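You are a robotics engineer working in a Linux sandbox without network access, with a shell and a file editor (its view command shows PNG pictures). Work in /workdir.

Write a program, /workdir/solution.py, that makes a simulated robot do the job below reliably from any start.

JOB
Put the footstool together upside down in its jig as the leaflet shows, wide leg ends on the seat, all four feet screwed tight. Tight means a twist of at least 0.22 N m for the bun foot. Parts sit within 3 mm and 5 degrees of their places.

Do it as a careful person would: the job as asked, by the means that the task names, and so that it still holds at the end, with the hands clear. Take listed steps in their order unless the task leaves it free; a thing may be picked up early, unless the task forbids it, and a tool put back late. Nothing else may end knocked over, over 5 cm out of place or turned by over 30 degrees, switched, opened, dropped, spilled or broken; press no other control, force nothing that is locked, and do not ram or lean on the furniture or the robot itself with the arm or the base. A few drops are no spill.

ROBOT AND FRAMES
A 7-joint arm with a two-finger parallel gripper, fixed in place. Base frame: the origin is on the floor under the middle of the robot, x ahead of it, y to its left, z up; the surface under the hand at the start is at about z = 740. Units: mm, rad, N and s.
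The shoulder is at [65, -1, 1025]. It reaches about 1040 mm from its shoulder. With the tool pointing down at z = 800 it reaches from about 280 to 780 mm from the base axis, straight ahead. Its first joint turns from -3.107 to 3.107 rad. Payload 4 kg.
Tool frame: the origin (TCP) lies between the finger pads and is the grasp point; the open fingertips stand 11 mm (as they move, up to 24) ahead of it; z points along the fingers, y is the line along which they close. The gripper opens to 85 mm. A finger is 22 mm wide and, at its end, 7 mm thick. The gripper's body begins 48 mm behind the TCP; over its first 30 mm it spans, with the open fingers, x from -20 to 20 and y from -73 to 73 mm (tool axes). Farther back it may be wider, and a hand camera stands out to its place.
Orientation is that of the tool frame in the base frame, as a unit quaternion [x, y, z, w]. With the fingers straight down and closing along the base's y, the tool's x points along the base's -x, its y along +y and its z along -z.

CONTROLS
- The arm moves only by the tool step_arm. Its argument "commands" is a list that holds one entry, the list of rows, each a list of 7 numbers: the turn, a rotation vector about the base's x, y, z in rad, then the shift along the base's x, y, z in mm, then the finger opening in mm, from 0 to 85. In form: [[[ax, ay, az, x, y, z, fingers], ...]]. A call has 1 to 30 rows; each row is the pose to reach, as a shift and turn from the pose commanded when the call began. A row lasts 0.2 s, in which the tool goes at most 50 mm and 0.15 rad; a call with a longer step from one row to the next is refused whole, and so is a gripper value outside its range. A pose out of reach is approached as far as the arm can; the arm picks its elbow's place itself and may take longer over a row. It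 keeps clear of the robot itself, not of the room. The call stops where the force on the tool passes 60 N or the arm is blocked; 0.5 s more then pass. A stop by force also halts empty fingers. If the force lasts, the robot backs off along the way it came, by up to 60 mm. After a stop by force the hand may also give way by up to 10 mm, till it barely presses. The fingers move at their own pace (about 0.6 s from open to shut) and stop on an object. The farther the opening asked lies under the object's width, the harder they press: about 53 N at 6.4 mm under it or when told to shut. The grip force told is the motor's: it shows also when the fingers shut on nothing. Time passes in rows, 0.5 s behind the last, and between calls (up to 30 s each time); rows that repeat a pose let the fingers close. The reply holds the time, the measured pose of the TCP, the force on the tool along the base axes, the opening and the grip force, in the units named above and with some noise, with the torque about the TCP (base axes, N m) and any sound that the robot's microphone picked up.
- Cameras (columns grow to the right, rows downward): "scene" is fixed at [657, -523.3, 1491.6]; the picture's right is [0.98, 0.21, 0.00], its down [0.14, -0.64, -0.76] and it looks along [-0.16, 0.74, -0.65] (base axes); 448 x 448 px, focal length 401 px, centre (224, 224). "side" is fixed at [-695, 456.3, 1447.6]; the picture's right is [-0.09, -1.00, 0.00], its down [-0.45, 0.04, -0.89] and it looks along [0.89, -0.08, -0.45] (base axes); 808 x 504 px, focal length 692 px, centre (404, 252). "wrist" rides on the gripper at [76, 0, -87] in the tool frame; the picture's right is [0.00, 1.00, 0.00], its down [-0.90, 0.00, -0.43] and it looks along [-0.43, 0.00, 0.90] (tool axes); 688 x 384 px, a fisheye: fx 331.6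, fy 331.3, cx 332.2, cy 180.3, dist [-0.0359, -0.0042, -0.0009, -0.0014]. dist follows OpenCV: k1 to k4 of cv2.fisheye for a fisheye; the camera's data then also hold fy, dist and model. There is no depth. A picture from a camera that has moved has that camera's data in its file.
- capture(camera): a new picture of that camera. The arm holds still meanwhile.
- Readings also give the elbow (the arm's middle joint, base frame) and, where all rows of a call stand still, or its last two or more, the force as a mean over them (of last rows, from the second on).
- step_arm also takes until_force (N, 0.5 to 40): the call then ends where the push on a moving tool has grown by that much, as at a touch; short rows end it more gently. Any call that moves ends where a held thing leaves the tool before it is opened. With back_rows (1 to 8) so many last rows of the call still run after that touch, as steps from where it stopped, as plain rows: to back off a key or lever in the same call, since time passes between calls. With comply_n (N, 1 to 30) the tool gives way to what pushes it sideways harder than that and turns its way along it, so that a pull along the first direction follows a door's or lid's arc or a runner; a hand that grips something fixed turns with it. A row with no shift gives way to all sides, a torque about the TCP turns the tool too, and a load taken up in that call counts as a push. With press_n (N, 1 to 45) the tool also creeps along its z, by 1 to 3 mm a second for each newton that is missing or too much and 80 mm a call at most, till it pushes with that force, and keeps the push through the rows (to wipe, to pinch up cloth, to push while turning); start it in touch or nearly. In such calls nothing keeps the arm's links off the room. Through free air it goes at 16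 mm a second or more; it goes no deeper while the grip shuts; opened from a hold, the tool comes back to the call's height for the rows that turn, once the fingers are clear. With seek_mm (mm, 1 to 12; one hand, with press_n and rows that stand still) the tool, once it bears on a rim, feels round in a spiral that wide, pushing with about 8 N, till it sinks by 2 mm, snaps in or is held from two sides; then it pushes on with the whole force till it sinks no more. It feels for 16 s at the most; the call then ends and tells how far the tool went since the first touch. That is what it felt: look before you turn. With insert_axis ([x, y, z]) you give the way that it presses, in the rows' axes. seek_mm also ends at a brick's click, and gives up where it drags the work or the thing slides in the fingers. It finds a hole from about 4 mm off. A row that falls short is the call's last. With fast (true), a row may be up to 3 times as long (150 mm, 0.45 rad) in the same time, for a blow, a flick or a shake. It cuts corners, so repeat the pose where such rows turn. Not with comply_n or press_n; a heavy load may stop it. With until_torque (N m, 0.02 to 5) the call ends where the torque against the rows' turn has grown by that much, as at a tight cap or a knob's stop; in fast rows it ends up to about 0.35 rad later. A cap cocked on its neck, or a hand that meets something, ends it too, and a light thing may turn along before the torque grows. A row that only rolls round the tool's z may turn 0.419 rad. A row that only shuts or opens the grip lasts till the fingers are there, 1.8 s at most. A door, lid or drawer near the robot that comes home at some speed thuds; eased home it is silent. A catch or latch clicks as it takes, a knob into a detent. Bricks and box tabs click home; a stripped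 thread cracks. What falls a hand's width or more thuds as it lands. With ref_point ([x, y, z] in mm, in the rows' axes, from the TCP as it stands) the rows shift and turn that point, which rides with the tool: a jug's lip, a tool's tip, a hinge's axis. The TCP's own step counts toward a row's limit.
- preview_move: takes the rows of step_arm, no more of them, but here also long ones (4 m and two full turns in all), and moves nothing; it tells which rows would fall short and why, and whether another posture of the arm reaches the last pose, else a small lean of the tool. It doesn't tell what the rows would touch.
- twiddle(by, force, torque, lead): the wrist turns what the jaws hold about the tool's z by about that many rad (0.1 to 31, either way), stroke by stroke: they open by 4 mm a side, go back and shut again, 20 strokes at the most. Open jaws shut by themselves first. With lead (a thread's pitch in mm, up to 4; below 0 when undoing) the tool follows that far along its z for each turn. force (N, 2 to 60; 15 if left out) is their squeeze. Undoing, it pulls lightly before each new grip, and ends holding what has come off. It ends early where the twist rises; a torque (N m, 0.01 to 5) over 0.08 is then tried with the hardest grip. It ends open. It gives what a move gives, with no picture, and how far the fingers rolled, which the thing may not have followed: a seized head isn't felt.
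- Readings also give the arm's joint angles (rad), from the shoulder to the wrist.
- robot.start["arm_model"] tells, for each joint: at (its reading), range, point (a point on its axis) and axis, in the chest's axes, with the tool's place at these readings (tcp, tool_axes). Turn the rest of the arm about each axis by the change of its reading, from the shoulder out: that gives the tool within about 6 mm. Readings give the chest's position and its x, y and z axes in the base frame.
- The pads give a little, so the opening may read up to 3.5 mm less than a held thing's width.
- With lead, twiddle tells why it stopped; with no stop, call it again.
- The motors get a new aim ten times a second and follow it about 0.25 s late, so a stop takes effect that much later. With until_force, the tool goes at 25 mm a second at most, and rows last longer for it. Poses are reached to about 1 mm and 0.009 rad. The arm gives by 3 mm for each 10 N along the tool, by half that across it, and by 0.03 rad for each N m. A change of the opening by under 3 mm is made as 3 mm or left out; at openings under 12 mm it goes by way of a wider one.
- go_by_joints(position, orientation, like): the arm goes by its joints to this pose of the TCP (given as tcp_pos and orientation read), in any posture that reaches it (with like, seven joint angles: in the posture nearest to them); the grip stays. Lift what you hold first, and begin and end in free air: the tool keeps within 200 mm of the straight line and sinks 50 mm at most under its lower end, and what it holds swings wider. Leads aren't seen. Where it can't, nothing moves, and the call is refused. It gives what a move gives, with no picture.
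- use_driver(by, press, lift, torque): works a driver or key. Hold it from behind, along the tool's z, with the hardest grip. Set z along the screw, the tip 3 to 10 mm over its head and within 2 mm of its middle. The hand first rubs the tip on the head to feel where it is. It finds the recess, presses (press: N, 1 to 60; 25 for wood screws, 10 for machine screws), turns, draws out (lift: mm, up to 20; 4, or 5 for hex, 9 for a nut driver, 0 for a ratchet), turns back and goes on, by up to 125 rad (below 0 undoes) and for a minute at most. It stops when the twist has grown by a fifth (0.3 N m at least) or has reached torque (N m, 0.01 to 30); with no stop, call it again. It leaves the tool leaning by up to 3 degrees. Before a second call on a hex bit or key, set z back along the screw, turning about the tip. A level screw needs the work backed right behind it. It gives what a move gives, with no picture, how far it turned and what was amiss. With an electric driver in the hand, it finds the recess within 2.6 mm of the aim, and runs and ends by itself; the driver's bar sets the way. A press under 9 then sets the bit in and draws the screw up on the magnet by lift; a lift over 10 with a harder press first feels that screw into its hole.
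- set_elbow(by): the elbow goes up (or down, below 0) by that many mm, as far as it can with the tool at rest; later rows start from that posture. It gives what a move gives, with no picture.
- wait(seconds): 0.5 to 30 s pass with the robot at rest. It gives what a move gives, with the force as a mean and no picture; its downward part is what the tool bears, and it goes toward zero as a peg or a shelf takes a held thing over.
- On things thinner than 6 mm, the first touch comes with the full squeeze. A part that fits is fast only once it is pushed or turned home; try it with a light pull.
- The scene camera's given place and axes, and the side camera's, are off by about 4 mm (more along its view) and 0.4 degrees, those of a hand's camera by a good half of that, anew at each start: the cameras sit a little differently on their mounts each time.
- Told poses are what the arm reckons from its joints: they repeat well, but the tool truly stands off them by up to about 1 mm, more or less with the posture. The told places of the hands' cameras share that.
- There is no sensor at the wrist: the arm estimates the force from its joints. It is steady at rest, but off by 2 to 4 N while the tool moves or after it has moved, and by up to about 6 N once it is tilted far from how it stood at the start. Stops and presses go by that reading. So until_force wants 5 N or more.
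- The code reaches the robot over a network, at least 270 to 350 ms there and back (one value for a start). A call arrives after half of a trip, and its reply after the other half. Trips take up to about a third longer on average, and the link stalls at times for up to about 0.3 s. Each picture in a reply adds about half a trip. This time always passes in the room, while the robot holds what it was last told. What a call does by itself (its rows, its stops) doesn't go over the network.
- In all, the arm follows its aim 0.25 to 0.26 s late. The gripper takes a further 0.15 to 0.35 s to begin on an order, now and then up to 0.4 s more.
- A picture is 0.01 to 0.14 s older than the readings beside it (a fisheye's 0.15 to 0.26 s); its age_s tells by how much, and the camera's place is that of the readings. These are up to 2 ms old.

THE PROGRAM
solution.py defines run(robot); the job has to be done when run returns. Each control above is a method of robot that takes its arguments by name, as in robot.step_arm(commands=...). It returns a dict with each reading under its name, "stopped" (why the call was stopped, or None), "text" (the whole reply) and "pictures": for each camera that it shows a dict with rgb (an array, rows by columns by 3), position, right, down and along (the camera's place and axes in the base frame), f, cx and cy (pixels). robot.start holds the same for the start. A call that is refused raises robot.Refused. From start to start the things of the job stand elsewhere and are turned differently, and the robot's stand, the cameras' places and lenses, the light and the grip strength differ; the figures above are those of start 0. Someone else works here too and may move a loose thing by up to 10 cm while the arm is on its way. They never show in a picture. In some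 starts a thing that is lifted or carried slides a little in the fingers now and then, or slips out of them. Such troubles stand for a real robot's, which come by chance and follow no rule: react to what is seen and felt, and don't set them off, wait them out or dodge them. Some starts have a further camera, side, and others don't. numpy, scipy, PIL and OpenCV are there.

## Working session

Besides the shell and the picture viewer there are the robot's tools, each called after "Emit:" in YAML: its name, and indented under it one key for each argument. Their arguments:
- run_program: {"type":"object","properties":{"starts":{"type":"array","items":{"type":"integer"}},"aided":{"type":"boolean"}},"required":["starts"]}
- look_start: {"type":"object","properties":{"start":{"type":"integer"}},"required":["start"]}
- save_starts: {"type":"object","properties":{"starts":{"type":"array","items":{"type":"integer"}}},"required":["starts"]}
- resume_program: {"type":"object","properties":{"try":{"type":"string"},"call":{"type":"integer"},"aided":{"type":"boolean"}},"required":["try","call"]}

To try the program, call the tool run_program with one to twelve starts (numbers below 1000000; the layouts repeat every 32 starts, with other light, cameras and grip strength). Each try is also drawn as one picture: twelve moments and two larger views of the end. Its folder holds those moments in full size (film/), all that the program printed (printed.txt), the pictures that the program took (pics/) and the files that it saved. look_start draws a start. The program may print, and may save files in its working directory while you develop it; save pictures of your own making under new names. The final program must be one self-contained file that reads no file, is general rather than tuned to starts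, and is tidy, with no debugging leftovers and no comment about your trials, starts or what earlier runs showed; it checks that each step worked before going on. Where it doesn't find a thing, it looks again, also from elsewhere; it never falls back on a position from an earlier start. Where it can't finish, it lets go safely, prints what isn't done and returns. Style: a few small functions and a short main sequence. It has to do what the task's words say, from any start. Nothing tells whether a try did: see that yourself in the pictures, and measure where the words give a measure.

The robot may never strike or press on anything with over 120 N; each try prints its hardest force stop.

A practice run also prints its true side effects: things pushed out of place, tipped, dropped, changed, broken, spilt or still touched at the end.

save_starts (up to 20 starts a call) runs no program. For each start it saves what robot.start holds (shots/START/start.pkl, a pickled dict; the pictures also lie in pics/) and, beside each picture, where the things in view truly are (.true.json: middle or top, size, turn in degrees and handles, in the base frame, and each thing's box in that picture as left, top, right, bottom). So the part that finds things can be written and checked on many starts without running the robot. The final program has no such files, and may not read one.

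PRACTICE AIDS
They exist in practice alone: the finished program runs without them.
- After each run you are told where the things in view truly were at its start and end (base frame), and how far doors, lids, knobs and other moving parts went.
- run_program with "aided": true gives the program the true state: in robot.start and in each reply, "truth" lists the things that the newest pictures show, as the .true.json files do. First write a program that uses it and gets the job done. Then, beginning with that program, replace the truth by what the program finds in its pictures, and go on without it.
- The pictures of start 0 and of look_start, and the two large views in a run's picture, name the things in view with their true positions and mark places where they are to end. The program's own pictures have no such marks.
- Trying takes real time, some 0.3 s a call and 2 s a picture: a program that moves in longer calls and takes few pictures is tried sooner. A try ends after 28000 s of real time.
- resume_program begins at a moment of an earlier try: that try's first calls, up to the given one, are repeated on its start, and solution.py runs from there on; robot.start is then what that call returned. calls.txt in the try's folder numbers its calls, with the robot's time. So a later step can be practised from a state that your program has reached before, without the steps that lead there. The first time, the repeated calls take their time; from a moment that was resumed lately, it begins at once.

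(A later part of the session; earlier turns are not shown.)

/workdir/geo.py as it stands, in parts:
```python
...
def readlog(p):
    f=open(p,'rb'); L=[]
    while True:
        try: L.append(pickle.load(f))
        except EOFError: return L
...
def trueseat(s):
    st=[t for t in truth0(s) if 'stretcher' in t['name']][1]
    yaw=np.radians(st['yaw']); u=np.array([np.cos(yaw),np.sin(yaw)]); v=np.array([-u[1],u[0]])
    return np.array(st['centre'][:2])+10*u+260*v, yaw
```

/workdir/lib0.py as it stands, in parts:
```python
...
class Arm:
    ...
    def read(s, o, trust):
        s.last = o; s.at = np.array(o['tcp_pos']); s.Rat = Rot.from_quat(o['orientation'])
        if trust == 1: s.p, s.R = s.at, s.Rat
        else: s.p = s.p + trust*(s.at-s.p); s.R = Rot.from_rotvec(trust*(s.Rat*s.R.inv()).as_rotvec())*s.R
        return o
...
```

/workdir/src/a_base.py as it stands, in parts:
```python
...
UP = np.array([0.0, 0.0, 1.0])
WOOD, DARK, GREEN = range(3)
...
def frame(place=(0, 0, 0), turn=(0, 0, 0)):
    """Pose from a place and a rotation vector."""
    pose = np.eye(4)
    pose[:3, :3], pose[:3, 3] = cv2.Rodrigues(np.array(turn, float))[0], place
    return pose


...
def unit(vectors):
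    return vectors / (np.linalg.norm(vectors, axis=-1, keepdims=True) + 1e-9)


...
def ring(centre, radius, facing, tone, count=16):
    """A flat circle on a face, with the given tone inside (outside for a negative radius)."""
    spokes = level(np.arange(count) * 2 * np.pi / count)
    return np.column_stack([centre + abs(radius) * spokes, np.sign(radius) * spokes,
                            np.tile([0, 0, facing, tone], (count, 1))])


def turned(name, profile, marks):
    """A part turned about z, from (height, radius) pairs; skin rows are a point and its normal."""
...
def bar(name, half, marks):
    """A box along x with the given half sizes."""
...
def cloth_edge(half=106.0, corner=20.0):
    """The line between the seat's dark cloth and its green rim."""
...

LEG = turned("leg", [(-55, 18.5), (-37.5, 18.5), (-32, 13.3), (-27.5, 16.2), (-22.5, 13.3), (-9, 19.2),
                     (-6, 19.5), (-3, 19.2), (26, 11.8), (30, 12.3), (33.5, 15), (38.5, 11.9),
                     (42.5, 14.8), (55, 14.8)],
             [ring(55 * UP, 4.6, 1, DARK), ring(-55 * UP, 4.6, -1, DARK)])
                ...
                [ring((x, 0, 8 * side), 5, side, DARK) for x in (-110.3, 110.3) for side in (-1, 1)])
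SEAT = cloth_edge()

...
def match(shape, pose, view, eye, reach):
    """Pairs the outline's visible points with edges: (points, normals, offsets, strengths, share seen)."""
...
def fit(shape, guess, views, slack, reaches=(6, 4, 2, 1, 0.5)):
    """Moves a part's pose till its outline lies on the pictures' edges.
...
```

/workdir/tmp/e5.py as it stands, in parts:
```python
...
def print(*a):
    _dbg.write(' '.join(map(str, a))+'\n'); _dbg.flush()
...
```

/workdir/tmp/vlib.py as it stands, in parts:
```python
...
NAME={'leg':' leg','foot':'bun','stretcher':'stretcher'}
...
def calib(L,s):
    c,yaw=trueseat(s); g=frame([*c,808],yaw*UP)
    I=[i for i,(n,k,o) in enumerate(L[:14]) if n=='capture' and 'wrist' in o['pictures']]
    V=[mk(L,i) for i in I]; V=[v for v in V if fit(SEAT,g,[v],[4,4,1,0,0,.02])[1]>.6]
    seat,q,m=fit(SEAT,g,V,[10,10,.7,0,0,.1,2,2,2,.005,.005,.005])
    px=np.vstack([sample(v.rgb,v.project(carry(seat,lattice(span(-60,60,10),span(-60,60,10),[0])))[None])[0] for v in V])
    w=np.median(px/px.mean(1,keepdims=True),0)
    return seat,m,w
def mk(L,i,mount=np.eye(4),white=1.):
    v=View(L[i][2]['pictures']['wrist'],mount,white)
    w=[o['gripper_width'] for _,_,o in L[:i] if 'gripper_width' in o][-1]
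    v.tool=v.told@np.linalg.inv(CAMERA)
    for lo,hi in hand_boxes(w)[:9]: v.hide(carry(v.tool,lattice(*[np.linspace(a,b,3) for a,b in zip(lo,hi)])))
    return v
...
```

```bash
cd /workdir && cat src/b_find.py && cat tmp/vlib.py && cat tmp/v2.py && cat geo.py
```

```text
# ---------------------------------------------------------------- the hand

def hand_boxes(opening):
    """Boxes (low corner, high corner) that hold the fingers, gripper, camera and wrist, in tool axes."""
    half, tip = opening / 2, 24 - 13 * (opening / 85) ** 2.5
    finger = [((-11, half, tip - 14), (11, half + 8, tip)),
              ((-11, half, tip - 40), (11, half + 13, tip - 14)),
              ((-14, half, tip - 60), (14, half + 27, tip - 40)),
              ((-19, half / 2, -85), (19, 52 + half / 2, tip - 60))]
    other = [(np.multiply(low, (1, -1, 1)), np.multiply(high, (1, -1, 1))) for low, high in finger]
    return finger + other + [((-36, -42, -150), (36, 42, -72)), ((40, -22, -125), (100, 22, -72)),
                             ((-47, -47, -310), (47, 47, -150)), ((40, -45, -185), (80, 45, -145))]


def hand_points(opening):
    return np.vstack([lattice(*[span(min(a, b), max(a, b), 10 if k < 8 else 22) for a, b in zip(*box)])
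                      for k, box in enumerate(hand_boxes(opening))])


def hand(place, yaw, pitch=0.0):
    """Tool pose with a level closing axis; the camera stands towards yaw, and pitch tips the fingers that way."""
    return frame(place, yaw * UP) @ frame(turn=(0, -pitch, 0)) @ frame(turn=(np.pi, 0, 0))


# ---------------------------------------------------------------- finding things

Part = namedtuple("Part", "shape pose quality")
LOOSE = (6, 6, 6, 0.25, 0.25, 0.25)


def surface(seat, points):
    """Height of the seat, the jig's board or the table under these points."""
    x, y = np.moveaxis(within(seat, points)[..., :2], -1, 0)
    on_seat = np.maximum(abs(x), abs(y)) < 116
    on_board = (abs(x + 30) < 181) & (abs(y) < 441)
    return seat[2, 3] - np.where(on_seat, 0, np.where(on_board, 56, 68))


def rough_seat(view, height):
    """The seat's pose to a few cm: a green rim round grey cloth, with the board beside it. None if unseen."""
    x, y = np.meshgrid(np.arange(-300, 1300, 4.0), np.arange(-1000, 1000, 4.0))
    pixels = view.project(np.dstack([x, y, 0 * x + height]))
    green, grey = sample(view.tones, pixels)[..., GREEN], sample(view.grey, pixels)
    cells, best = lattice(np.arange(-144, 145, 4), np.arange(-144, 145, 4), [0]), (0.2, None)
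    for yaw in np.radians(np.arange(0, 90, 3)):
        beyond = np.maximum(abs(within(frame(turn=yaw * UP), cells)[:, :2]) - 85, 0)
        out = np.linalg.norm(beyond, axis=1).reshape(73, 73)
        rim, inside, cloth = (cv2.filter2D(image, -1, area / area.sum()) for image, area in (
            (green, abs(out - 26) < 5), (green, abs(out - 8) < 7), (grey, out < 15)))
        score = np.maximum(rim - inside, 0) * cloth
        k = score.argmax()
        if score.flat[k] > best[0]:
            best = score.flat[k], frame((x.flat[k], y.flat[k], height), yaw * UP)
    if best[1] is None:
        return None
    board = lattice(span(-200, 140, 10), span(-430, 430, 10), [-56])
    return max((best[1] @ frame(turn=k * np.pi / 2 * UP) for k in range(4)),
               key=lambda pose: sample(view.board, view.project(carry(pose, board))[None]).mean())


def attitudes(shape):
    """The ways a part can rest, as poses over a point of the surface."""
    if shape is STRETCHER:
        return [frame(8 * UP, yaw * UP) for yaw in np.arange(36) * np.pi / 36]
    tilts = ([(0, 55, 1), (np.pi, 55, 1), (1.63, 19, 20)] if shape is LEG else
             [(0, 14, 1), (np.pi, 14, 1), (0.35, 18, 6), (0.75, 21, 10), (1.57, 21, 10)])
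    return [frame(height * UP, k * 2 * np.pi / count * UP) @ frame(turn=(0, tilt, 0))
            for tilt, height, count in tilts for k in range(count)]


def likely_poses(shape, view, seat, spots):
    """Resting poses over these spots whose outline has wood inside and none outside, best first."""
    wood = cv2.blur(view.tones[..., WOOD], (3, 3))
    wood[view.hidden > 0] = np.nan
    spots = np.column_stack([spots[:, :2], surface(seat, spots)])
    probe = np.array([[16, 0, 0], [-16, 0, 0], [0, 16, 0], [0, -16, 0]] if shape is FOOT else [[0, 0, 0]] * 2)
    found, wooden = [], {}
    for rest in attitudes(shape):
        height = rest[2, 3]
        if height not in wooden:
            pixels = view.project(spots + probe[:, None] + height * UP)
            wooden[height] = spots[(sample(wood, pixels) > 0.4).sum(0) >= 2]
        cells = np.floor(wooden[height][:, :2] / 90) @ (1, 1000)
        for cell in np.unique(cells):
            places = wooden[height][cells == cell]
            points, outward, tones = outline(shape, frame(places.mean(0)) @ rest, view)
            chosen = np.flatnonzero(tones == WOOD)
            chosen = chosen[::len(chosen) // 40 + 1]
            inner, outer = (sample(wood, view.project(places[:, None] + carry(
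                rest, points[chosen] + side * outward[chosen])), np.nan) for side in (-3.5, 3.5))
            score = np.nan_to_num(inner - outer, nan=0.1).mean(1)
            found += [(score[k], frame(places[k]) @ rest) for k in np.argsort(-score)[:6] if score[k] > 0.25]
    kept = []
    for _, pose in sorted(found, key=lambda item: -item[0]):
        near = [other for other in kept if np.linalg.norm(other[:3, 3] - pose[:3, 3]) < 25]
        if len(near) < 4 and not any(abs(other[:3, :3] - pose[:3, :3]).max() < 0.2 for other in near):
            kept.append(pose)
    return kept[:30]


def find_parts(view, seat, centre, radius):
    """All loose parts that a picture shows within a radius of a place."""
    spots = carry(seat, lattice(span(-245, 400, 5), span(-505, 600, 5), [-56]))
    steep = unit(view.eye[:3, 3] - spots)[:, 2] > 0.5
    spots = spots[steep & (np.linalg.norm((spots - centre)[:, :2], axis=1) < radius)]
    parts, taken = [], np.zeros_like(view.hidden)
    fits = [Part(shape, *fit(shape, pose, [view], LOOSE)[:2])
            for shape in (LEG, STRETCHER, FOOT) for pose in likely_poses(shape, view, seat, spots)]
    for part in sorted(fits, key=lambda part: (0.35 - part.quality) * np.ptp(part.shape.skin[:, :3]) ** 0.5):
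        area = np.zeros_like(taken)
        pixels = view.project(carry(part.pose, part.shape.skin[::5, :3])).round().astype(np.int32)
        cv2.fillConvexPoly(area, cv2.convexHull(pixels), 1)
        if part.quality > 0.5 and (area * taken).sum() < 0.5 * area.sum():
            parts.append(part)
            taken = np.maximum(taken, area)
    return parts
import sys; sys.path.insert(0,'.')
from geo import readlog, trueseat, save
exec(open('src/a_base.py').read()+open('src/b_find.py').read())
np.set_printoptions(precision=2,suppress=True,linewidth=200)
import time
CAMERA=frame((75.8,0,-86.6)); _a=np.array([-.43,0,.903]); _a/=np.linalg.norm(_a); CAMERA[:3,:3]=np.array([[0,1,0],np.cross(_a,[0,1,0]),_a]).T
NAME={'leg':' leg','foot':'bun','stretcher':'stretcher'}
def draw(view,items,z=2):
    im=cv2.resize((255*(view.lens['rgb']/255)**.7).astype('u1'),None,fx=z,fy=z,interpolation=cv2.INTER_CUBIC)
    im[cv2.resize(view.hidden,None,fx=z,fy=z)>.5,1]+=25
    for it in items:
        shape,pose=it[:2]
        pts,_,tones=outline(shape,pose,view)
        for p in view.project(carry(pose,pts)):
            x,y=((p+.5)*z-.5).round().astype(int)
            if 0<=y<im.shape[0] and 0<=x<im.shape[1]: im[y,x]=(0,255,255)
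        if len(it)>2: cv2.putText(im,f'{shape.name[0]}{it[2]:.2f}',tuple((view.project(pose[:3,3])*z+[12,0]).astype(int).tolist()),0,.45,(255,255,0),1)
    return im
def calib(L,s):
    c,yaw=trueseat(s); g=frame([*c,808],yaw*UP)
    I=[i for i,(n,k,o) in enumerate(L[:14]) if n=='capture' and 'wrist' in o['pictures']]
    V=[mk(L,i) for i in I]; V=[v for v in V if fit(SEAT,g,[v],[4,4,1,0,0,.02])[1]>.6]
    seat,q,m=fit(SEAT,g,V,[10,10,.7,0,0,.1,2,2,2,.005,.005,.005])
    px=np.vstack([sample(v.rgb,v.project(carry(seat,lattice(span(-60,60,10),span(-60,60,10),[0])))[None])[0] for v in V])
    w=np.median(px/px.mean(1,keepdims=True),0)
    return seat,m,w
def mk(L,i,mount=np.eye(4),white=1.):
    v=View(L[i][2]['pictures']['wrist'],mount,white)
    w=[o['gripper_width'] for _,_,o in L[:i] if 'gripper_width' in o][-1]
    v.tool=v.told@np.linalg.inv(CAMERA)
    for lo,hi in hand_boxes(w)[:9]: v.hide(carry(v.tool,lattice(*[np.linspace(a,b,3) for a,b in zip(lo,hi)])))
    return v
def sheet(ims,cols=2,out='tmp/a.png'):
    while len(ims)%cols: ims.append(ims[0]*0)
    save(out,np.vstack([np.hstack(ims[i:i+cols]) for i in range(0,len(ims),cols)]))
exec(open('tmp/vlib.py').read())
ims=[]
for a in sys.argv[1:]:
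  run,ns=a.split(':'); s=int(run.split('start')[1])
  L=readlog(f'runs/{run}/log.pkl'); seat,m,w=calib(L,s)
  for i in map(int,ns.split(',')):
    v=mk(L,i,m,w); t=time.time(); P=find_parts(v,seat,seat[:3,3],900); t=time.time()-t
    out=[]
    for p in P:
        T=[x for x in L[i][2]['truth'] if NAME[p.shape.name] in x['name']]
        x=min(T,key=lambda x:np.linalg.norm(x['centre']-p.pose[:3,3])) if T else dict(centre=[0,0,0],tilt=0)
        out.append(f"{p.shape.name[0]} q{p.quality:.2f} d{np.linalg.norm(x['centre']-p.pose[:3,3]):.0f} t{np.degrees(np.arccos(p.pose[2,2])):.0f}/{x['tilt']}")
    print(run,i,round(t,1),' | '.join(out))
    ims.append(draw(v,P,1.3))
sheet(ims[:8])
import numpy as np, cv2, json, pickle, glob
from scipy.spatial.transform import Rotation as Rot
from scipy.optimize import least_squares
def load(path):
    d=json.load(open(path.replace('.png','.json'))); d['rgb']=cv2.imread(path)[:,:,::-1].copy(); return d
def axes(p):
    A=np.array([p['right'],p['down'],p['along']],float); u,_,v=np.linalg.svd(A); return u@v
def project(p,X):
    c=(np.asarray(X,float)-p['position'])@axes(p).T
    if 'dist' not in p: return c[...,:2]/c[...,2:]*p['f']+[p['cx'],p['cy']]
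    r=np.hypot(c[...,0],c[...,1])+1e-9; t=np.arctan2(r,c[...,2]); k=p['dist']
    td=t*(1+k[0]*t**2+k[1]*t**4+k[2]*t**6+k[3]*t**8)
    return c[...,:2]*(td/r)[...,None]*[p['f'],p['fy']]+[p['cx'],p['cy']]
def ray(p,uv):
    q=(np.asarray(uv,float)-[p['cx'],p['cy']])/[p['f'],p.get('fy',p['f'])]
    if 'dist' not in p: c=np.concatenate([q,np.ones_like(q[...,:1])],-1)
    else:
        td=np.hypot(q[...,0],q[...,1])+1e-9; t=td.copy(); k=p['dist']
        for _ in range(8): t=td/(1+k[0]*t**2+k[1]*t**4+k[2]*t**6+k[3]*t**8)
        c=np.concatenate([q*(np.sin(t)/td)[...,None],np.cos(t)[...,None]],-1)
    c=c@axes(p); return c/np.linalg.norm(c,axis=-1,keepdims=True)
def onz(p,uv,z):
    d=ray(p,uv); return p['position']+d*((z-p['position'][2])/d[...,2:])
def ortho(p,o,a,b,wa,wb,s):
    """plane picture: centre o, columns along a, rows along b"""
    i,j=np.meshgrid(np.arange(-wa,wa+1e-6,s),np.arange(-wb,wb+1e-6,s))
    X=np.array(o,float)+i[...,None]*np.array(a,float)+j[...,None]*np.array(b,float)
    uv=project(p,X).astype('f4'); return cv2.remap(p['rgb'],uv[...,0],uv[...,1],cv2.INTER_CUBIC)
def grid(im,wa,wb,s,step=5):
    im=im.copy()
    for k in np.arange(-(wa//step)*step,wa+1,step):
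        x=int(round((k+wa)/s)); cv2.line(im,(x,0),(x,12 if k%10 else 20),(0,255,255),1)
        if k%10==0: cv2.putText(im,f'{k:g}',(x-8,32),0,0.35,(0,255,255),1)
    for k in np.arange(-(wb//step)*step,wb+1,step):
        y=int(round((k+wb)/s)); cv2.line(im,(0,y),(12 if k%10 else 20,y),(0,255,255),1)
        if k%10==0: cv2.putText(im,f'{k:g}',(22,y+4),0,0.35,(0,255,255),1)
    return im
def save(n,im): cv2.imwrite(n,im[:,:,::-1] if im.ndim==3 else im)
def readlog(p):
    f=open(p,'rb'); L=[]
    while True:
        try: L.append(pickle.load(f))
        except EOFError: return L
def truth0(s):
    T={}
    for c in ('scene','side','wrist'):
        for th in json.load(open(f'shots/{s%32}/pics/000_{c}.true.json'))['things']: T[(th['name'],tuple(th['centre']))]=th
    return list(T.values())
def trueseat(s):
    st=[t for t in truth0(s) if 'stretcher' in t['name']][1]
    yaw=np.radians(st['yaw']); u=np.array([np.cos(yaw),np.sin(yaw)]); v=np.array([-u[1],u[0]])
    return np.array(st['centre'][:2])+10*u+260*v, yaw
```

```bash
cd /workdir && cat lib0.py && cat tmp/e3.py && cat tmp/e5.py
```

```text
import numpy as np, pickle, time, cv2
from scipy.spatial.transform import Rotation as Rot
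np.set_printoptions(precision=2, suppress=True, linewidth=200)
UP = np.array([0., 0., 1.])
SHOULDER = np.array([60., 0., 1025.])
FLIP = Rot.from_matrix(np.diag([1., -1., -1.]))

def wrap(a): return (a + np.pi) % (2*np.pi) - np.pi
def heading(p): return np.arctan2(p[1]-SHOULDER[1], p[0]-SHOULDER[0])
def level(a): return np.array([np.cos(a), np.sin(a), 0.])
def hand(yaw, lean=0., toward=0.):
    return Rot.from_rotvec(-lean*level(toward+np.pi/2)) * Rot.from_euler('z', yaw) * FLIP
def polar(p, R):
    h = heading(p); L = Rot.from_euler('z', -h) * R
    z = L.apply(UP); c = np.cross(-UP, z); s = np.linalg.norm(c)
    swing = c / max(s, 1e-9) * np.arctan2(s, -z[2])
    yaw = (Rot.from_rotvec(-swing) * L * FLIP.inv()).as_rotvec()[2]
    return np.array([np.hypot(*(p-SHOULDER)[:2]), h, p[2], yaw, *swing[:2]])
def unpolar(q):
    p = SHOULDER*[1,1,0] + q[0]*level(q[1]) + q[2]*UP
    return p, Rot.from_euler('z', q[1]) * Rot.from_rotvec([q[4], q[5], 0]) * Rot.from_euler('z', q[3]) * FLIP

class Log:
    def __init__(s, robot):
        s.r = robot; s.start = robot.start; s.Refused = robot.Refused; s.n = 0; s.f = open('log.pkl', 'wb')
        pickle.dump(('start', {}, s.start), s.f)
    def __getattr__(s, name):
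        def call(**kw):
            o = getattr(s.r, name)(**kw); s.n += 1
            pickle.dump((name, kw, o), s.f); s.f.flush()
            return o
        return call

class Arm:
    def __init__(s, robot):
        s.r = robot; s.g = 85; s.read(robot.start, 1)
    def read(s, o, trust):
        s.last = o; s.at = np.array(o['tcp_pos']); s.Rat = Rot.from_quat(o['orientation'])
        if trust == 1: s.p, s.R = s.at, s.Rat
        else: s.p = s.p + trust*(s.at-s.p); s.R = Rot.from_rotvec(trust*(s.Rat*s.R.inv()).as_rotvec())*s.R
        return o
    def rows(s, poses, g=None, trust=0.3, **kw):
        s.g = s.g if g is None else g
        rows = [[*map(float, (R*s.R.inv()).as_rotvec()), *map(float, p-s.p), float(s.g)] for p, R in poses]
        o = s.r.step_arm(commands=[rows], **kw)
        s.p, s.R = poses[-1]
        far = np.linalg.norm(s.p-o['tcp_pos']) > 4
        return s.read(o, 1 if o['stopped'] or 'press_n' in kw or far else trust)
    def path(s, p, R=None, step=48):
        R = s.R if R is None else R; p = np.array(p, float)
        dr = (R*s.R.inv()).as_rotvec()
        n = int(max(1, np.ceil(np.linalg.norm(p-s.p)/step), np.ceil(np.linalg.norm(dr)/0.14)))
        return [(s.p+(p-s.p)*k, Rot.from_rotvec(dr*k)*s.R) for k in np.arange(1,n+1)/n]
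    def line(s, p, R=None, g=None, step=48, **kw):
        return s.rows(s.path(p, R, step), g, **kw)
    def arc(s, p, R, g=None):
        p = np.array(p, float)
        for _ in range(3):
            a, b = polar(s.p, s.R), polar(p, R)
            for n in range(1, 200):
                P = [unpolar(a+(b-a)*k/n) for k in range(n+1)]
                if all(np.linalg.norm(x[0]-y[0]) < 49 and (x[1]*y[1].inv()).magnitude() < 0.147 for x, y in zip(P, P[1:])): break
            o = s.rows(P[1:31], g)
            if n <= 30 or o['stopped']: return o
    def grip(s, g):
        return s.rows([(s.p, s.R)], g, trust=0)
    def snap(s):
        o = s.r.capture(camera='wrist'); s.truth = o.get('truth'); return o['pictures']['wrist']
    def say(s, tag):
        o = s.last
        extra = {k: v for k, v in o.items() if k not in ('stopped','text','time_s','tcp_pos','orientation','ft_force','torque','gripper_width','finger_force','joint angles','elbow','chest position','chest axes','truth','pictures',"joints allow a turn about the tool's z of") and not k.startswith('stopped in')}
        print(f"[{s.r.n}] {tag}", o['time_s'], o['tcp_pos'], 'F', o['ft_force'], 'T', o['torque'], 'w', o['gripper_width'], (o['stopped'] or '')[:50], extra or '')
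    def home(s, p, R):
        s.line([*s.p[:2], max(s.p[2], 1100)])
        h = heading(p)
        s.read(s.r.go_by_joints(position=list(map(float,p)), orientation=list(map(float,R.as_quat())), like=[float(-h), 0.3, 0, 1.3, 0, 1.5, 0]), 1)
        s.say('home')
CAM = np.array([75.8, 0, -86.6])
def reaches(p, R): return np.linalg.norm(p - 309.5*R.apply(UP) - SHOULDER) < 715
def view(target, yaw, dist, lean=0., off=0.3):
    while True:
        R = hand(yaw, lean, heading(target))
        p = target - R.apply(CAM + dist*np.array([-np.sin(off), 0, np.cos(off)]))
        if reaches(p, R): return p, R
        lean += 0.05
def seat_of(T):
    st=[t for t in T if 'stretcher' in t['name']][1]
    yaw=np.radians(st['yaw'])
    return np.array([*st['centre'][:2], 808])+10*level(yaw)+260*level(yaw+np.pi/2), yaw
def things(a, name): return [t for t in a.truth if name in t['name']]
def near(a, name, p): return min(things(a, name), key=lambda t: np.linalg.norm(np.array(t['centre'])-p))
_dbg = open('dbg.txt', 'w')
def print(*a):
    _dbg.write(' '.join(map(str, a))+'\n'); _dbg.flush()
def brief(t): return (t['centre'], t['yaw'], t['tilt'])
def pick(a, name, p, dz, width, ok, yaw=None, along=0):
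    for k in range(5):
        t = near(a, name, p); p = np.array(t['centre'])
        y = heading(p) if yaw is None else yaw
        if yaw is not None: y = yaw + wrap(2*(np.radians(t['yaw'])-yaw))/2
        g = p + dz*UP + along*level(y); lean = 0
        while not reaches(g+[0,0,60], hand(y, lean, heading(p))): lean += 0.05
        R = hand(y, lean, heading(p))
        if a.p[2] < 1000: a.line([*a.p[:2], 1010])
        a.arc([*g[:2], 1010], R, width); a.line(g+[0,0,75], R); a.snap()
        if np.linalg.norm(np.array(near(a, name, p)['centre'])-p) > 1: print('moved at hover', brief(near(a, name, p))); continue
        a.line(g, R, step=30); a.say('at'); a.snap()
        if np.linalg.norm(np.array(near(a, name, p)['centre'])-p) > 1: print('moved at grasp', brief(near(a, name, p))); continue
        a.grip(0); a.say('grip'); a.snap(); print(brief(near(a, name, p)), 'lean', lean)
        if ok[0] < a.last['gripper_width'] < ok[1]: return lean > 0 or t['tilt'] % 180 > 3
        a.grip(width)
    raise RuntimeError('no pick')
def lost(a, name):
    if a.last['gripper_width'] < 10:
        a.say('LOST'); a.grip(85); a.line([*a.p[:2], 1100]); a.snap(); print([brief(t) for t in things(a, name)]); return True
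def wiggle(a, zgoal):
    for r in (1., 2., 3.):
        if a.at[2] < zgoal: return
        p, R = a.p, a.R
        a.rows([(p+r*level(k*np.pi/3), R) for k in range(7)]+[(p, R)], press_n=8); a.say(f'wiggle {r}')
def run(robot):
    a = Arm(Log(robot)); a.truth = T = robot.start['truth']
    c, yaw = seat_of(T); u, v = level(yaw), level(yaw+np.pi/2)
    a.home(*view(c, yaw, 400, 0.3)); a.snap()
    for tg, y, d, lean in [(c, yaw-1.57, 340, 0), (c, yaw, 330, -0.05), (c, yaw+1.57, 340, 0)]:
        a.arc(*view(tg, y, d, lean)); a.snap()
    rods = [c + 78*i*u + 78*j*v + 140*UP for i, j in ((1,-1),(-1,-1),(1,1),(-1,1))]
    free = lambda name: [np.array(t['centre']) for t in things(a, name) if not (np.abs((np.array(t['centre'])-c)[:2]).max() < 125 and t['centre'][2] > 855) and t['centre'][2] > 700]
    for rod in rods:
        for k in range(3):
            L = [p for p in free(' leg') if p[2] > 800]
            if not L: return
            pick(a, ' leg', min(L, key=lambda p: np.linalg.norm(p-c)), 49, 55, (27, 32))
            a.line(a.p+[0,0,225])
            if lost(a, ' leg'): continue
            R = hand(heading(rod)); t = rod+[0,0,104+8]
            a.arc(t+[0,0,15], R)
            if lost(a, ' leg'): continue
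            a.line(t, R); a.say('over'); a.snap(); print(brief(near(a, ' leg', a.p-[0,0,49])), rod)
            a.line(t-[0,0,22], R, step=5, until_force=7); a.say('down')
            if a.last['stopped']:
                a.rows([(a.p, a.R)]*2, press_n=8, seek_mm=5); a.say('seek')
            a.line([*a.p[:2], 913], R, step=25); a.say('down2')
            a.grip(55); a.line([*a.p[:2], 1010], R); a.snap(); print(brief(near(a, ' leg', rod)))
            break
    for tilt, d in ((0, -np.pi/4), (180, np.pi/4)):
        for k in range(3):
            S = [t for t in things(a, 'stretcher') if t['tilt'] == tilt and t['centre'][2] < 800]
            if not S: return
            pick(a, 'stretcher', np.array(S[0]['centre']), 18, 55, (23, 28), yaw, 45)
            a.line(a.p+[0,0,215])
            if lost(a, 'stretcher'): continue
            R = hand(yaw+d); t = c*[1,1,0]+45*level(yaw+d)+[0,0,948+26+8]
            a.arc(t+[0,0,11], R)
            if lost(a, 'stretcher'): continue
            a.line(t, R); a.say('over'); a.snap(); print(brief(near(a, 'stretcher', a.p)), c)
            a.line([*t[:2], 918+26-5], R, step=5, until_force=8); a.say('down'); a.snap(); print(brief(near(a, 'stretcher', a.p)))
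            wiggle(a, 918+26+1.5); a.snap(); print(brief(near(a, 'stretcher', a.p)))
            a.grip(55); a.line([*a.p[:2], 1040], R); a.snap(); print(brief(near(a, 'stretcher', c+[0,0,120])))
            break
    for n, rod in enumerate(rods):
        for k in range(5):
            L = free('bun')
            if not L: return
            odd = pick(a, 'bun', min(L, key=lambda p: np.linalg.norm(p[:2])), 14, 65, (37, 44))
            if odd:
                z = a.p[2]; lean = np.arccos(-a.R.apply(UP)[2]); a.line(a.p+[0,0,60]); s = c-40*u-230*v; s[2] = 785
                R = Rot.from_euler('z', heading(s)-heading(a.p))*a.R
                a.arc(s+[0,0,50], R); a.snap(); a.line(s, R, step=25); a.grip(65); a.line(s+[0,0,60]); a.snap(); print('parked', brief(near(a, 'bun', s))); continue
            a.line(a.p+[0,0,215])
            if lost(a, 'bun'): continue
            R = hand(heading(rod)); t = rod+[0,(0,0,1.5,3)[n],28+8]
            a.arc(t+[0,0,11], R)
            if lost(a, 'bun'): continue
            a.line(t, R); a.say('over'); a.snap(); print(brief(near(a, 'bun', a.p)), rod)
            a.line(t-[0,0,22], R, step=4, until_force=7); a.say('down'); a.snap(); print(brief(near(a, 'bun', a.p)))
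            if n > 0:
                a.rows([(a.p, a.R)]*2, press_n=8, seek_mm=4); a.say('seek'); a.snap(); print(brief(near(a, 'bun', a.p)))
            for j in range(4):
                o = a.read(a.r.twiddle(by=20, force=25, torque=0.4, lead=1.25), 1); a.g = o['gripper_width']; a.say('twiddle'); print(o['text'].split('chest axes')[1].split('\n', 1)[-1], o['joint angles'])
                a.snap(); print(brief(near(a, 'bun', a.p)))
                if near(a, 'bun', a.p)['centre'][2] < 949 and ('twist' in o['text'] or 'torque ag' in o['text']): break
            a.grip(65); a.line([*a.p[:2], 1050]); a.snap(); print(brief(near(a, 'bun', rod)))
            break
    a.arc(*view(c+[0,0,100], yaw, 300, 0.3)); a.snap()
_dbg = open('dbg.txt', 'w')
def print(*a):
    _dbg.write(' '.join(map(str, a))+'\n'); _dbg.flush()
def brief(t): return (t['centre'], t['yaw'], t['tilt'])
def roll(a, by, dz=0, per=0.41, **kw):
    n = int(np.ceil(abs(by)/per))
    rows = [[0, 0, float(-by*k/n), 0, 0, dz*k/n, float(a.g)] for k in range(1, n+1)]
    t = time.time()
    o = a.read(a.r.step_arm(commands=[rows], **kw), 1); a.say(f'roll {by} {kw}'); print('   ', o['finger_force'], o['joint angles'][6], o["joints allow a turn about the tool's z of"], o['stopped'], round(time.time()-t))
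    return o

def run(robot):
    r = Log(robot)
    a = Arm(r); a.g = 0
    def show():
        a.snap(); print('   ', brief(near(a, 'bun', a.p)))
    c = a.p.copy(); R = a.R
    for d in (1.2, 2.2, 3.5):
        a.line([*a.p[:2], 984], R); a.line(c+[0, d, 15], R); show()
        a.line(c+[0, d, -4], R, step=4, until_force=7); a.say(f'down {d}'); show()
        if a.at[2] > 969:
            a.rows([(a.p, a.R)]*2, press_n=8, seek_mm=4); a.say('seek'); show()
    o = roll(a, 3.4, dz=-0.7, until_torque=0.5); show()
    for k in range(6):
        if o['stopped']: break
        a.g = 52; n = 17
        rows = [[0,0,0,0,0,0,52.]]+[[0,0,6.8*k/n,0,0,0,52.] for k in range(1,n+1)]+[[0,0,6.8,0,0,0,39.5]]
        a.read(r.step_arm(commands=[rows]), 1); a.g = 39.5; a.say('back'); print(a.last['finger_force'])
        o = roll(a, 6.8, dz=-1.35, until_torque=0.5)
        show()
    for tq in (0.3, 0.45, 0.6, 0.8, 1.1, 1.6):
        o = a.read(r.twiddle(by=1, force=25, torque=tq, lead=1.25), 1); a.say(f'twiddle {tq}'); print(o['stopped']); show()
```

View /workdir/start0/pics/000_scene.png

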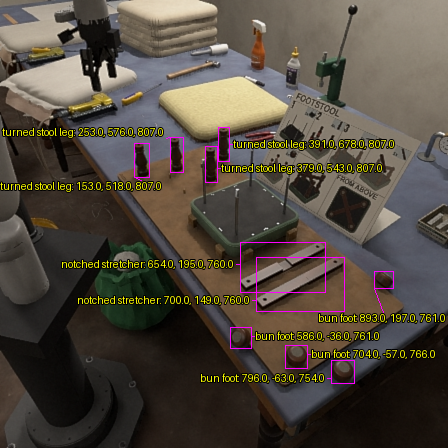

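```bash
cd /workdir && cat tmp/v3.py; echo ------; cat tmp/v4.py; echo -----; cat tmp/l2.py; echo ----; cat tmp/show.py; cat shots/0/pics/000_scene.true.json | head -c 2500
```

```text
exec(open('tmp/vlib.py').read())
import pickle
runs=['006_start0','006_start13','006_start20','006_start30','007_start1','007_start9','007_start10','007_start22','007_start24','007_start26']
R={'leg':[], 'foot':[], 'stretcher':[]}; E={'leg':[], 'foot':[], 'stretcher':[]}
for run in runs:
    s=int(run.split('start')[1]); L=readlog(f'runs/{run}/log.pkl'); seat,m,w=calib(L,s); print(run,m[:3,3],end=' ')
    for i,(n,k,o) in enumerate(L):
        if n!='capture' or 'wrist' not in o['pictures']: continue
        v=mk(L,i,m,w)
        for t in o['truth']:
            for S in (LEG,FOOT,STRETCHER):
                if NAME[S.name] not in t['name'] or t['tilt']%180: continue
                g=frame(t['centre'],np.radians(t['yaw'])*UP); D=np.linalg.norm(v.eye[:3,3]-t['centre'])
                if D>330 or match(S,g,v,v.eye,3)[4]<.8: continue
                p,q,_=fit(S,g,[v],(3,3,3,.1,.1,.1),(3,2,1,.5))
                E[S.name].append([D,q,*(p[:3,3]-t['centre']),np.degrees(np.arccos(p[2,2]))])
                p,q,_=fit(S,g,[v],(2,2,.01,.002,.002,.02),(3,2,1,.5))
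                if q<.6: continue
                pts,nr,off,st,_=match(S,p,v,v.eye,np.ceil(331/D+1)); X=carry(p,pts)
                res=(off-(v.project(X)*nr).sum(1))*np.linalg.norm(X-v.eye[:3,3],axis=1)/331
                R[S.name].append(np.column_stack([pts,res,st]))
print()
for k in R:
    e=np.array(E[k]); print(k,len(e),'q',np.percentile(e[:,1],[5,25,50]),'err mean',e[:,2:].mean(0),'sd',e[:,2:].std(0))
    r=np.vstack(R[k]); r=r[r[:,4]>.6]
    if k=='stretcher':
        for nm,sel in dict(ends=abs(r[:,0])>126,top=(abs(r[:,1])>12.9)&(r[:,2]>7.9),bot=(abs(r[:,1])>12.9)&(r[:,2]<-7.9),hole=(abs(r[:,1])<6)&(abs(r[:,0])<120)).items(): print('  ',nm,sel.sum(),np.percentile(r[sel,3],[25,50,75]))
        h=r[(abs(r[:,1])<2)&(abs(r[:,0])<120)]; print('  hole in/out',np.median(h[abs(h[:,0])<110,3]),np.median(h[abs(h[:,0])>110,3]))
        continue
    key=np.column_stack([r[:,2],np.hypot(r[:,0],r[:,1])]).round(1)
    print('  ',' | '.join(f"{h:g},{rr:g} n{(sel:=(key==[h,rr]).all(1)).sum()} {np.median(r[sel,3]):+.2f}" for h,rr in np.unique(key,axis=0) if (key==[h,rr]).all(1).sum()>30))
------
exec(open('tmp/vlib.py').read())
from geo import grid
ims=[]
for run,i in [('007_start9',82),('007_start9',99),('007_start24',82),('006_start13',25),('007_start9',86),('007_start9',90),('007_start9',107)]:
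    s=int(run.split('start')[1]); L=readlog(f'runs/{run}/log.pkl'); seat,m,w=calib(L,s)
    while L[i][0]!='capture': i+=1
    v=mk(L,i,m,w)
    t=min([t for t in L[i][2]['truth'] if 'stretcher' in t['name']],key=lambda t:np.linalg.norm(v.tool[:3,3]-t['centre']))
    g=frame(t['centre'],np.radians(t['yaw'])*UP)
    if g[:3,0]@v.tool[:3,0]<0: g=g@frame(turn=np.pi*UP)
    x,y=np.meshgrid(np.arange(-140,140.01,.16),np.arange(-19,19.01,.16))
    im=sample(v.lens['rgb'],v.project(carry(g,np.dstack([x,y,x*0+8])))); im=(255*(im/255)**.6).astype('u1')
    ims.append(grid(im,140,19,.16)); print(run,i,t['tilt'],within(g,v.eye[:3,3]))
save('tmp/a.png',np.vstack(ims))
-----
import sys; sys.path.insert(0,'.')
from geo import *
for s in range(32):
    c,yaw=trueseat(s); u=np.array([np.cos(yaw),np.sin(yaw)]); v=np.array([-u[1],u[0]])
    r=lambda p: np.hypot(p[0]-60,p[1])
    rods=[r(c+78*i*u+78*j*v) for i in(1,-1) for j in (1,-1)]
    T=truth0(s)
    L=([t for t in T if 'leaflet' in t['name']]+[dict(centre=c,yaw=0)])[0]; d=np.array(L['centre'][:2])-c
    f=lambda n: ' '.join(f"{r(t['centre']):.0f}" for t in T if n in t['name'])
    print(s,c.round(),round(np.degrees(yaw)),'rods',np.round([min(rods),max(rods)]),'legs',f(' leg'),'str',f('stretcher'),'feet',f('bun'),'leaf',round(d@u),round(d@v),round(L['yaw']-np.degrees(yaw)))
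----
import sys; sys.path.insert(0,'.')
from geo import *
L=readlog(f'runs/{sys.argv[1]}/log.pkl')
for i in range(int(sys.argv[2]),min(len(L),int(sys.argv[3])+1)):
    n,kw,o=L[i]
    if n=='capture': continue
    k={a:b for a,b in kw.items() if a!='commands'}
    tail=o['text'].split('chest axes')[-1].split('\n',1)[1:] 
    print(i,n[:7],len(kw['commands'][0]) if 'commands' in kw else '',k or '',o.get('time_s'),o.get('tcp_pos'),o.get('ft_force'),'tz',o.get('torque',[0,0,0])[2],'w',o.get('gripper_width'),o.get('finger_force'),(tail[0].replace('\n',' | ')[:int(sys.argv[4]) if len(sys.argv)>4 else 110] if tail else ''))
{"time_s": 0.0, "things": [{"name": "turned stool leg", "centre": [253.0, 576.0, 807.0], "size": [39.0, 39.0, 110.0], "yaw": 174.0, "tilt": 0, "foot_top_z": [752.0, 862.0], "box": [170, 137, 183, 172]}, {"name": "turned stool leg", "centre": [379.0, 543.0, 807.0], "size": [39.0, 39.0, 110.0], "yaw": 77.0, "tilt": 0, "foot_top_z": [752.0, 862.0], "box": [205, 146, 217, 182]}, {"name": "turned stool leg", "centre": [153.0, 518.0, 807.0], "size": [39.0, 39.0, 110.0], "yaw": 68.0, "tilt": 0, "foot_top_z": [752.0, 862.0], "box": [134, 143, 149, 177]}, {"name": "turned stool leg", "centre": [391.0, 678.0, 807.0], "size": [39.0, 39.0, 110.0], "yaw": 180.0, "tilt": 0, "foot_top_z": [752.0, 862.0], "box": [218, 127, 229, 161]}, {"name": "notched stretcher", "centre": [654.0, 195.0, 760.0], "size": [253.0, 26.0, 16.0], "yaw": 45.0, "tilt": 0, "foot_top_z": [752.0, 768.0], "box": [240, 242, 325, 292]}, {"name": "notched stretcher", "centre": [700.0, 149.0, 760.0], "size": [253.0, 26.0, 16.0], "yaw": 45.0, "tilt": 180, "foot_top_z": [752.0, 768.0], "box": [256, 257, 344, 311]}, {"name": "bun foot", "centre": [704.0, -57.0, 766.0], "size": [42.0, 42.0, 28.0], "yaw": 77.0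, "tilt": 0, "foot_top_z": [752.0, 780.0], "box": [285, 345, 307, 368]}, {"name": "bun foot", "centre": [796.0, -63.0, 754.0], "size": [42.0, 42.0, 28.0], "yaw": -70.0, "tilt": 0, "foot_top_z": [740.0, 768.0], "box": [331, 360, 354, 383]}, {"name": "bun foot", "centre": [586.0, -36.0, 761.0], "size": [42.0, 42.0, 28.0], "yaw": -49.0, "tilt": 42, "foot_top_z": [735.0, 786.0], "box": [230, 327, 251, 348]}, {"name": "bun foot", "centre": [893.0, 197.0, 761.0], "size": [42.0, 42.0, 28.0], "yaw": -38.0, "tilt": 43, "foot_top_z": [734.0, 788.0], "box": [374, 271, 393, 288]}]}
```

```bash
cd /workdir && python - <<'E'
import re
s=open('src/a_base.py').read()
a=s.index('LEG = turned('); b=s.index('SEAT = cloth_edge()')
s=s[:a]+'''LEG = turned("leg", [(-55, 18.3), (-37.5, 18.5), (-32, 13.3), (-27.5, 16.6), (-22.5, 13.3), (-9, 19.4),
                     (-6, 19.7), (-3, 19.3), (26, 11.8), (30, 12.3), (33.5, 15), (38.5, 11.9),
                     (42.5, 14.8), (55, 14.8)],
             [ring(55 * UP, 4.4, 1, DARK), ring(-55 * UP, 4.4, -1, DARK)])
FOOT = turned("foot", [(-14, 19), (-12, 20.1), (-1, 20.8), (3, 20.8), (7, 19.7), (10.5, 17), (13, 12.5)],
              [ring(14 * UP, -11, 1, WOOD, 32), ring(-14 * UP, 4.4, -1, DARK)])
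STRETCHER = bar("stretcher", (126.5, 13, 8),
                [ring((x, 0, 8 * side), 4.5, side, DARK) for x in (-110.3, 110.3) for side in (-1, 1)])
'''+s[b:]
open('src/a_base.py','w').write(s)
E
cat > tmp/v5.py <<'E'
exec(open('tmp/vlib.py').read())
runs=['006_start0','006_start13','006_start20','006_start30','007_start1','007_start9','007_start10','007_start22','007_start24','007_start26']
for run in runs:
    s=int(run.split('start')[1]); L=readlog(f'runs/{run}/log.pkl'); seat,m,w=calib(L,s)
    c,yaw=trueseat(s)
    print(run,'mount',m[:3,3],'seat',seat[:3,3]-[*c,808])
    out={}
    for i,(n,k,o) in enumerate(L):
        if n!='capture' or 'wrist' not in o['pictures']: continue
        v=mk(L,i,m,w)
        for t in o['truth']:
            for S in (LEG,FOOT,STRETCHER):
                if NAME[S.name] not in t['name'] or t['tilt']%180: continue
                g=frame(t['centre'],np.radians(t['yaw'])*UP); D=np.linalg.norm(v.eye[:3,3]-t['centre'])
                if D>330 or match(S,g,v,v.eye,3)[4]<.7: continue
                p,q,_=fit(S,g,[v],(3,3,3,.02,.02,.05),(3,2,1,.5))
                if q>.6: out.setdefault((S.name,D>190),[]).append([D,(p[:3,3]-t['centre'])@unit(t['centre']-v.eye[:3,3])])
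    print('    ',' | '.join(f"{k[0]} n{len(x)} D{np.median(x,0)[0]:.0f} {np.median(x,0)[1]:+.1f}" for k,x in sorted(out.items())))
E
time python tmp/v5.py
```

```text
006_start0 mount [ 0.87 -1.29  5.82] seat [1.8  0.04 0.62]
     foot n1 D204 +1.3 | leg n4 D232 -0.2 | stretcher n7 D291 +2.3
006_start13 mount [ 0.4   2.43 -0.02] seat [ 0.13  0.42 -1.06]
     foot n11 D261 +1.0 | leg n2 D239 +1.2 | stretcher n6 D290 +4.5
006_start20 mount [ 4.11 -0.23 -1.34] seat [ 3.   -1.17 -0.73]
     foot n10 D269 +0.4 | leg n5 D224 +0.3 | stretcher n4 D292 +2.7
006_start30 mount [ 1.23 -2.51 -2.55] seat [-0.   -0.03 -0.17]
     foot n4 D228 +0.2 | leg n3 D224 +0.1 | stretcher n6 D296 +2.3
007_start1 mount [-1.   -0.56  1.39] seat [ 0.86 -0.48  0.17]
     leg n10 D155 +0.2 | leg n11 D235 -0.4
007_start9 mount [0.85 0.17 1.01] seat [-0.22 -0.34  0.07]
     foot n8 D126 -0.4 | foot n4 D255 +0.1 | leg n11 D154 +0.5 | leg n27 D245 +0.0 | stretcher n2 D159 +2.8 | stretcher n5 D216 +2.0
007_start10 mount [ 2.02 -0.41 -0.68] seat [-0.82 -0.38  0.16]
     leg n9 D155 +0.1 | leg n10 D224 -0.4
007_start22 mount [-0.5   1.47  1.05] seat [ 0.53 -1.31 -0.51]
     leg n4 D154 +1.1 | leg n8 D223 -0.0
007_start24 mount [0.72 1.62 2.34] seat [ 0.24 -0.04 -0.57]
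     foot n5 D123 +1.3 | foot n4 D221 +0.6 | leg n7 D153 +1.1 | leg n29 D244 +0.7 | stretcher n2 D157 +3.9 | stretcher n4 D222 +3.0
007_start26 mount [0.07 0.26 1.37] seat [ 0.95 -0.14  0.31]
     leg n15 D160 -0.2 | leg n8 D236 +0.6
real	0m11.425s
user	0m11.022s
sys	0m0.471s
```

```bash
cd /workdir && cat > tmp/v6.py <<'E'
exec(open('tmp/vlib.py').read())
for run in ['007_start9','007_start24','007_start1','007_start26']:
    L=readlog(f'runs/{run}/log.pkl'); T=[o['truth'] for _,_,o in L if o.get('truth')][-1]
    P=np.array([t['centre'] for t in T if ' leg' in t['name'] and abs(t['centre'][2]-863)<1])
    print(run,np.sort([np.linalg.norm(a-b) for i,a in enumerate(P) for b in P[:i]]))
    print([ (t['name'][:8],t['centre'],t['size'],t['tilt']) for t in T if 'leg' not in t['name']][:3])
E
python tmp/v6.py; python tmp/show.py 007_start9 80 135 150
```

```text
007_start9 [154.   156.   156.   157.   219.91 220.62]
[('notched ', [460.0, -30.0, 926.0], [253.0, 26.0, 16.0], 0), ('notched ', [461.0, -30.0, 926.0], [253.0, 26.0, 16.0], 180), ('bun foot', [293.0, -362.0, 766.0], [42.0, 42.0, 28.0], 0)]
007_start24 [154.86 155.57 156.27 156.98 220.   221.  ]
[('notched ', [417.0, 305.0, 926.0], [253.0, 26.0, 16.0], 0), ('notched ', [417.0, 305.0, 926.0], [253.0, 26.0, 16.0], 180), ('bun foot', [643.0, -84.0, 766.0], [42.0, 42.0, 28.0], 0)]
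007_start1 [156.01 157.   219.91]
[('notched ', [450.0, -326.0, 760.0], [253.0, 26.0, 16.0], 0), ('notched ', [450.0, -390.0, 760.0], [253.0, 26.0, 16.0], 180), ('bun foot', [321.0, -468.0, 766.0], [42.0, 42.0, 28.0], 0)]
007_start26 [157.69]
[('notched ', [513.0, 195.0, 760.0], [253.0, 26.0, 16.0], 0), ('notched ', [559.0, 149.0, 760.0], [253.0, 26.0, 16.0], 180), ('bun foot', [567.0, 2.0, 766.0], [42.0, 42.0, 28.0], 0)]
80 step_ar 1  122.2 [524.7, -209.8, 1010.0] [0.4, 0.9, 0.1] tz 0.0 w 54.8 0.0 
81 step_ar 4  123.9 [523.6, -209.8, 853.0] [-0.5, -0.5, 0.2] tz 0.09 w 54.8 0.1 
83 step_ar 3  125.9 [524.1, -210.1, 777.6] [-0.2, 1.0, -0.3] tz 0.06 w 54.8 0.2 
85 step_ar 1  128.3 [523.9, -210.1, 777.7] [0.6, 1.0, -0.1] tz -0.01 w 26.1 39.5 
87 step_ar 5  131.4 [523.6, -210.3, 992.0] [-0.2, -0.6, -1.8] tz 0.01 w 26.1 39.5 
88 step_ar 6  133.5 [492.1, -62.2, 992.3] [-0.5, 0.2, -2.1] tz -0.07 w 26.1 39.5 
89 step_ar 1  134.5 [491.6, -61.5, 981.0] [0.2, 0.4, -0.8] tz -0.13 w 26.1 39.6 
91 step_ar 9 {'until_force': 8} 138.0 [492.2, -62.0, 943.7] [-0.8, 0.7, 1.8] tz 0.0 w 26.1 39.5 stopped in row 9: the force on the tool changed by as much as was asked; the commanded pose now lies on the row's line, as far along as the tool got
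94 step_ar 1  140.6 [492.4, -62.0, 943.6] [-0.5, 0.7, -1.5] tz -0.12 w 54.8 0.0 
95 step_ar 3  142.0 [491.5, -62.1, 1040.6] [-0.1, 0.4, -2.0] tz -0.19 w 54.8 0.0 
97 step_ar 6  145.6 [495.3, -288.7, 1010.4] [-1.1, -0.1, -0.8] tz -0.14 w 54.8 0.1 
98 step_ar 4  148.0 [494.2, -290.1, 853.5] [-0.8, -0.1, -0.3] tz -0.23 w 54.8 0.1 
100 step_ar 3  150.0 [495.1, -290.6, 778.7] [0.2, 0.3, -0.1] tz 0.09 w 54.8 0.1 
102 step_ar 1  152.4 [494.9, -290.3, 778.6] [0.8, 0.4, -0.2] tz 0.04 w 26.1 38.9 
104 step_ar 5  155.7 [495.1, -290.7, 992.9] [0.1, 0.2, -0.3] tz -0.19 w 26.1 39.1 
105 step_ar 7  157.9 [491.5, 2.3, 992.7] [0.3, 0.6, -1.3] tz -0.09 w 26.1 39.7 
106 step_ar 1  159.8 [491.9, 2.0, 982.4] [-0.4, 0.6, -0.3] tz -0.15 w 26.1 39.6 
108 step_ar 9 {'until_force': 8} 162.8 [492.4, 2.2, 950.9] [-0.9, 0.3, -1.9] tz -0.09 w 26.1 39.4 stopped in row 9: the force on the tool changed by as much as was asked; the commanded pose now lies on the row's line, as far along as the tool got
110 step_ar 8 {'press_n': 8} 165.8 [493.2, 2.4, 944.3] [-0.2, 0.0, 9.0] tz -0.14 w 26.1 39.9 
112 step_ar 1  168.1 [493.0, 2.6, 944.3] [0.8, 0.5, -0.1] tz -0.08 w 54.8 0.0 
113 step_ar 2  169.5 [491.7, 2.1, 1035.1] [-0.5, 0.6, -0.6] tz -0.18 w 54.8 0.1 
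115 step_ar 12  173.3 [268.2, -282.1, 1010.3] [-0.7, 1.4, -0.5] tz -0.09 w 64.7 0.0 
116 step_ar 4  174.9 [268.9, -282.1, 854.9] [-0.1, 2.0, 0.6] tz 0.03 w 64.7 0.3 
118 step_ar 3  176.9 [269.2, -282.5, 780.0] [-0.3, 1.2, -0.2] tz -0.07 w 64.7 0.0 
120 step_ar 1  179.6 [269.8, -281.6, 780.4] [-0.3, 1.0, 0.1] tz -0.1 w 41.2 39.5 
122 step_ar 5  182.1 [269.4, -281.5, 995.9] [-0.3, -0.4, -1.7] tz -0.27 w 41.2 40.0 
123 step_ar 8  184.6 [538.7, -107.2, 994.3] [0.2, 0.7, -0.3] tz 0.01 w 41.2 40.0 
124 step_ar 1  185.6 [538.0, -108.3, 984.4] [-0.1, 0.5, 0.8] tz 0.0 w 41.2 40.0 
126 step_ar 6 {'until_force': 7} 188.4 [538.3, -108.3, 967.3] [-0.5, 0.0, 0.7] tz -0.2 w 41.2 39.7 stopped in row 6: the force on the tool changed by as much as was asked; the commanded pose now lies on the row's line, as far along as the tool got
```

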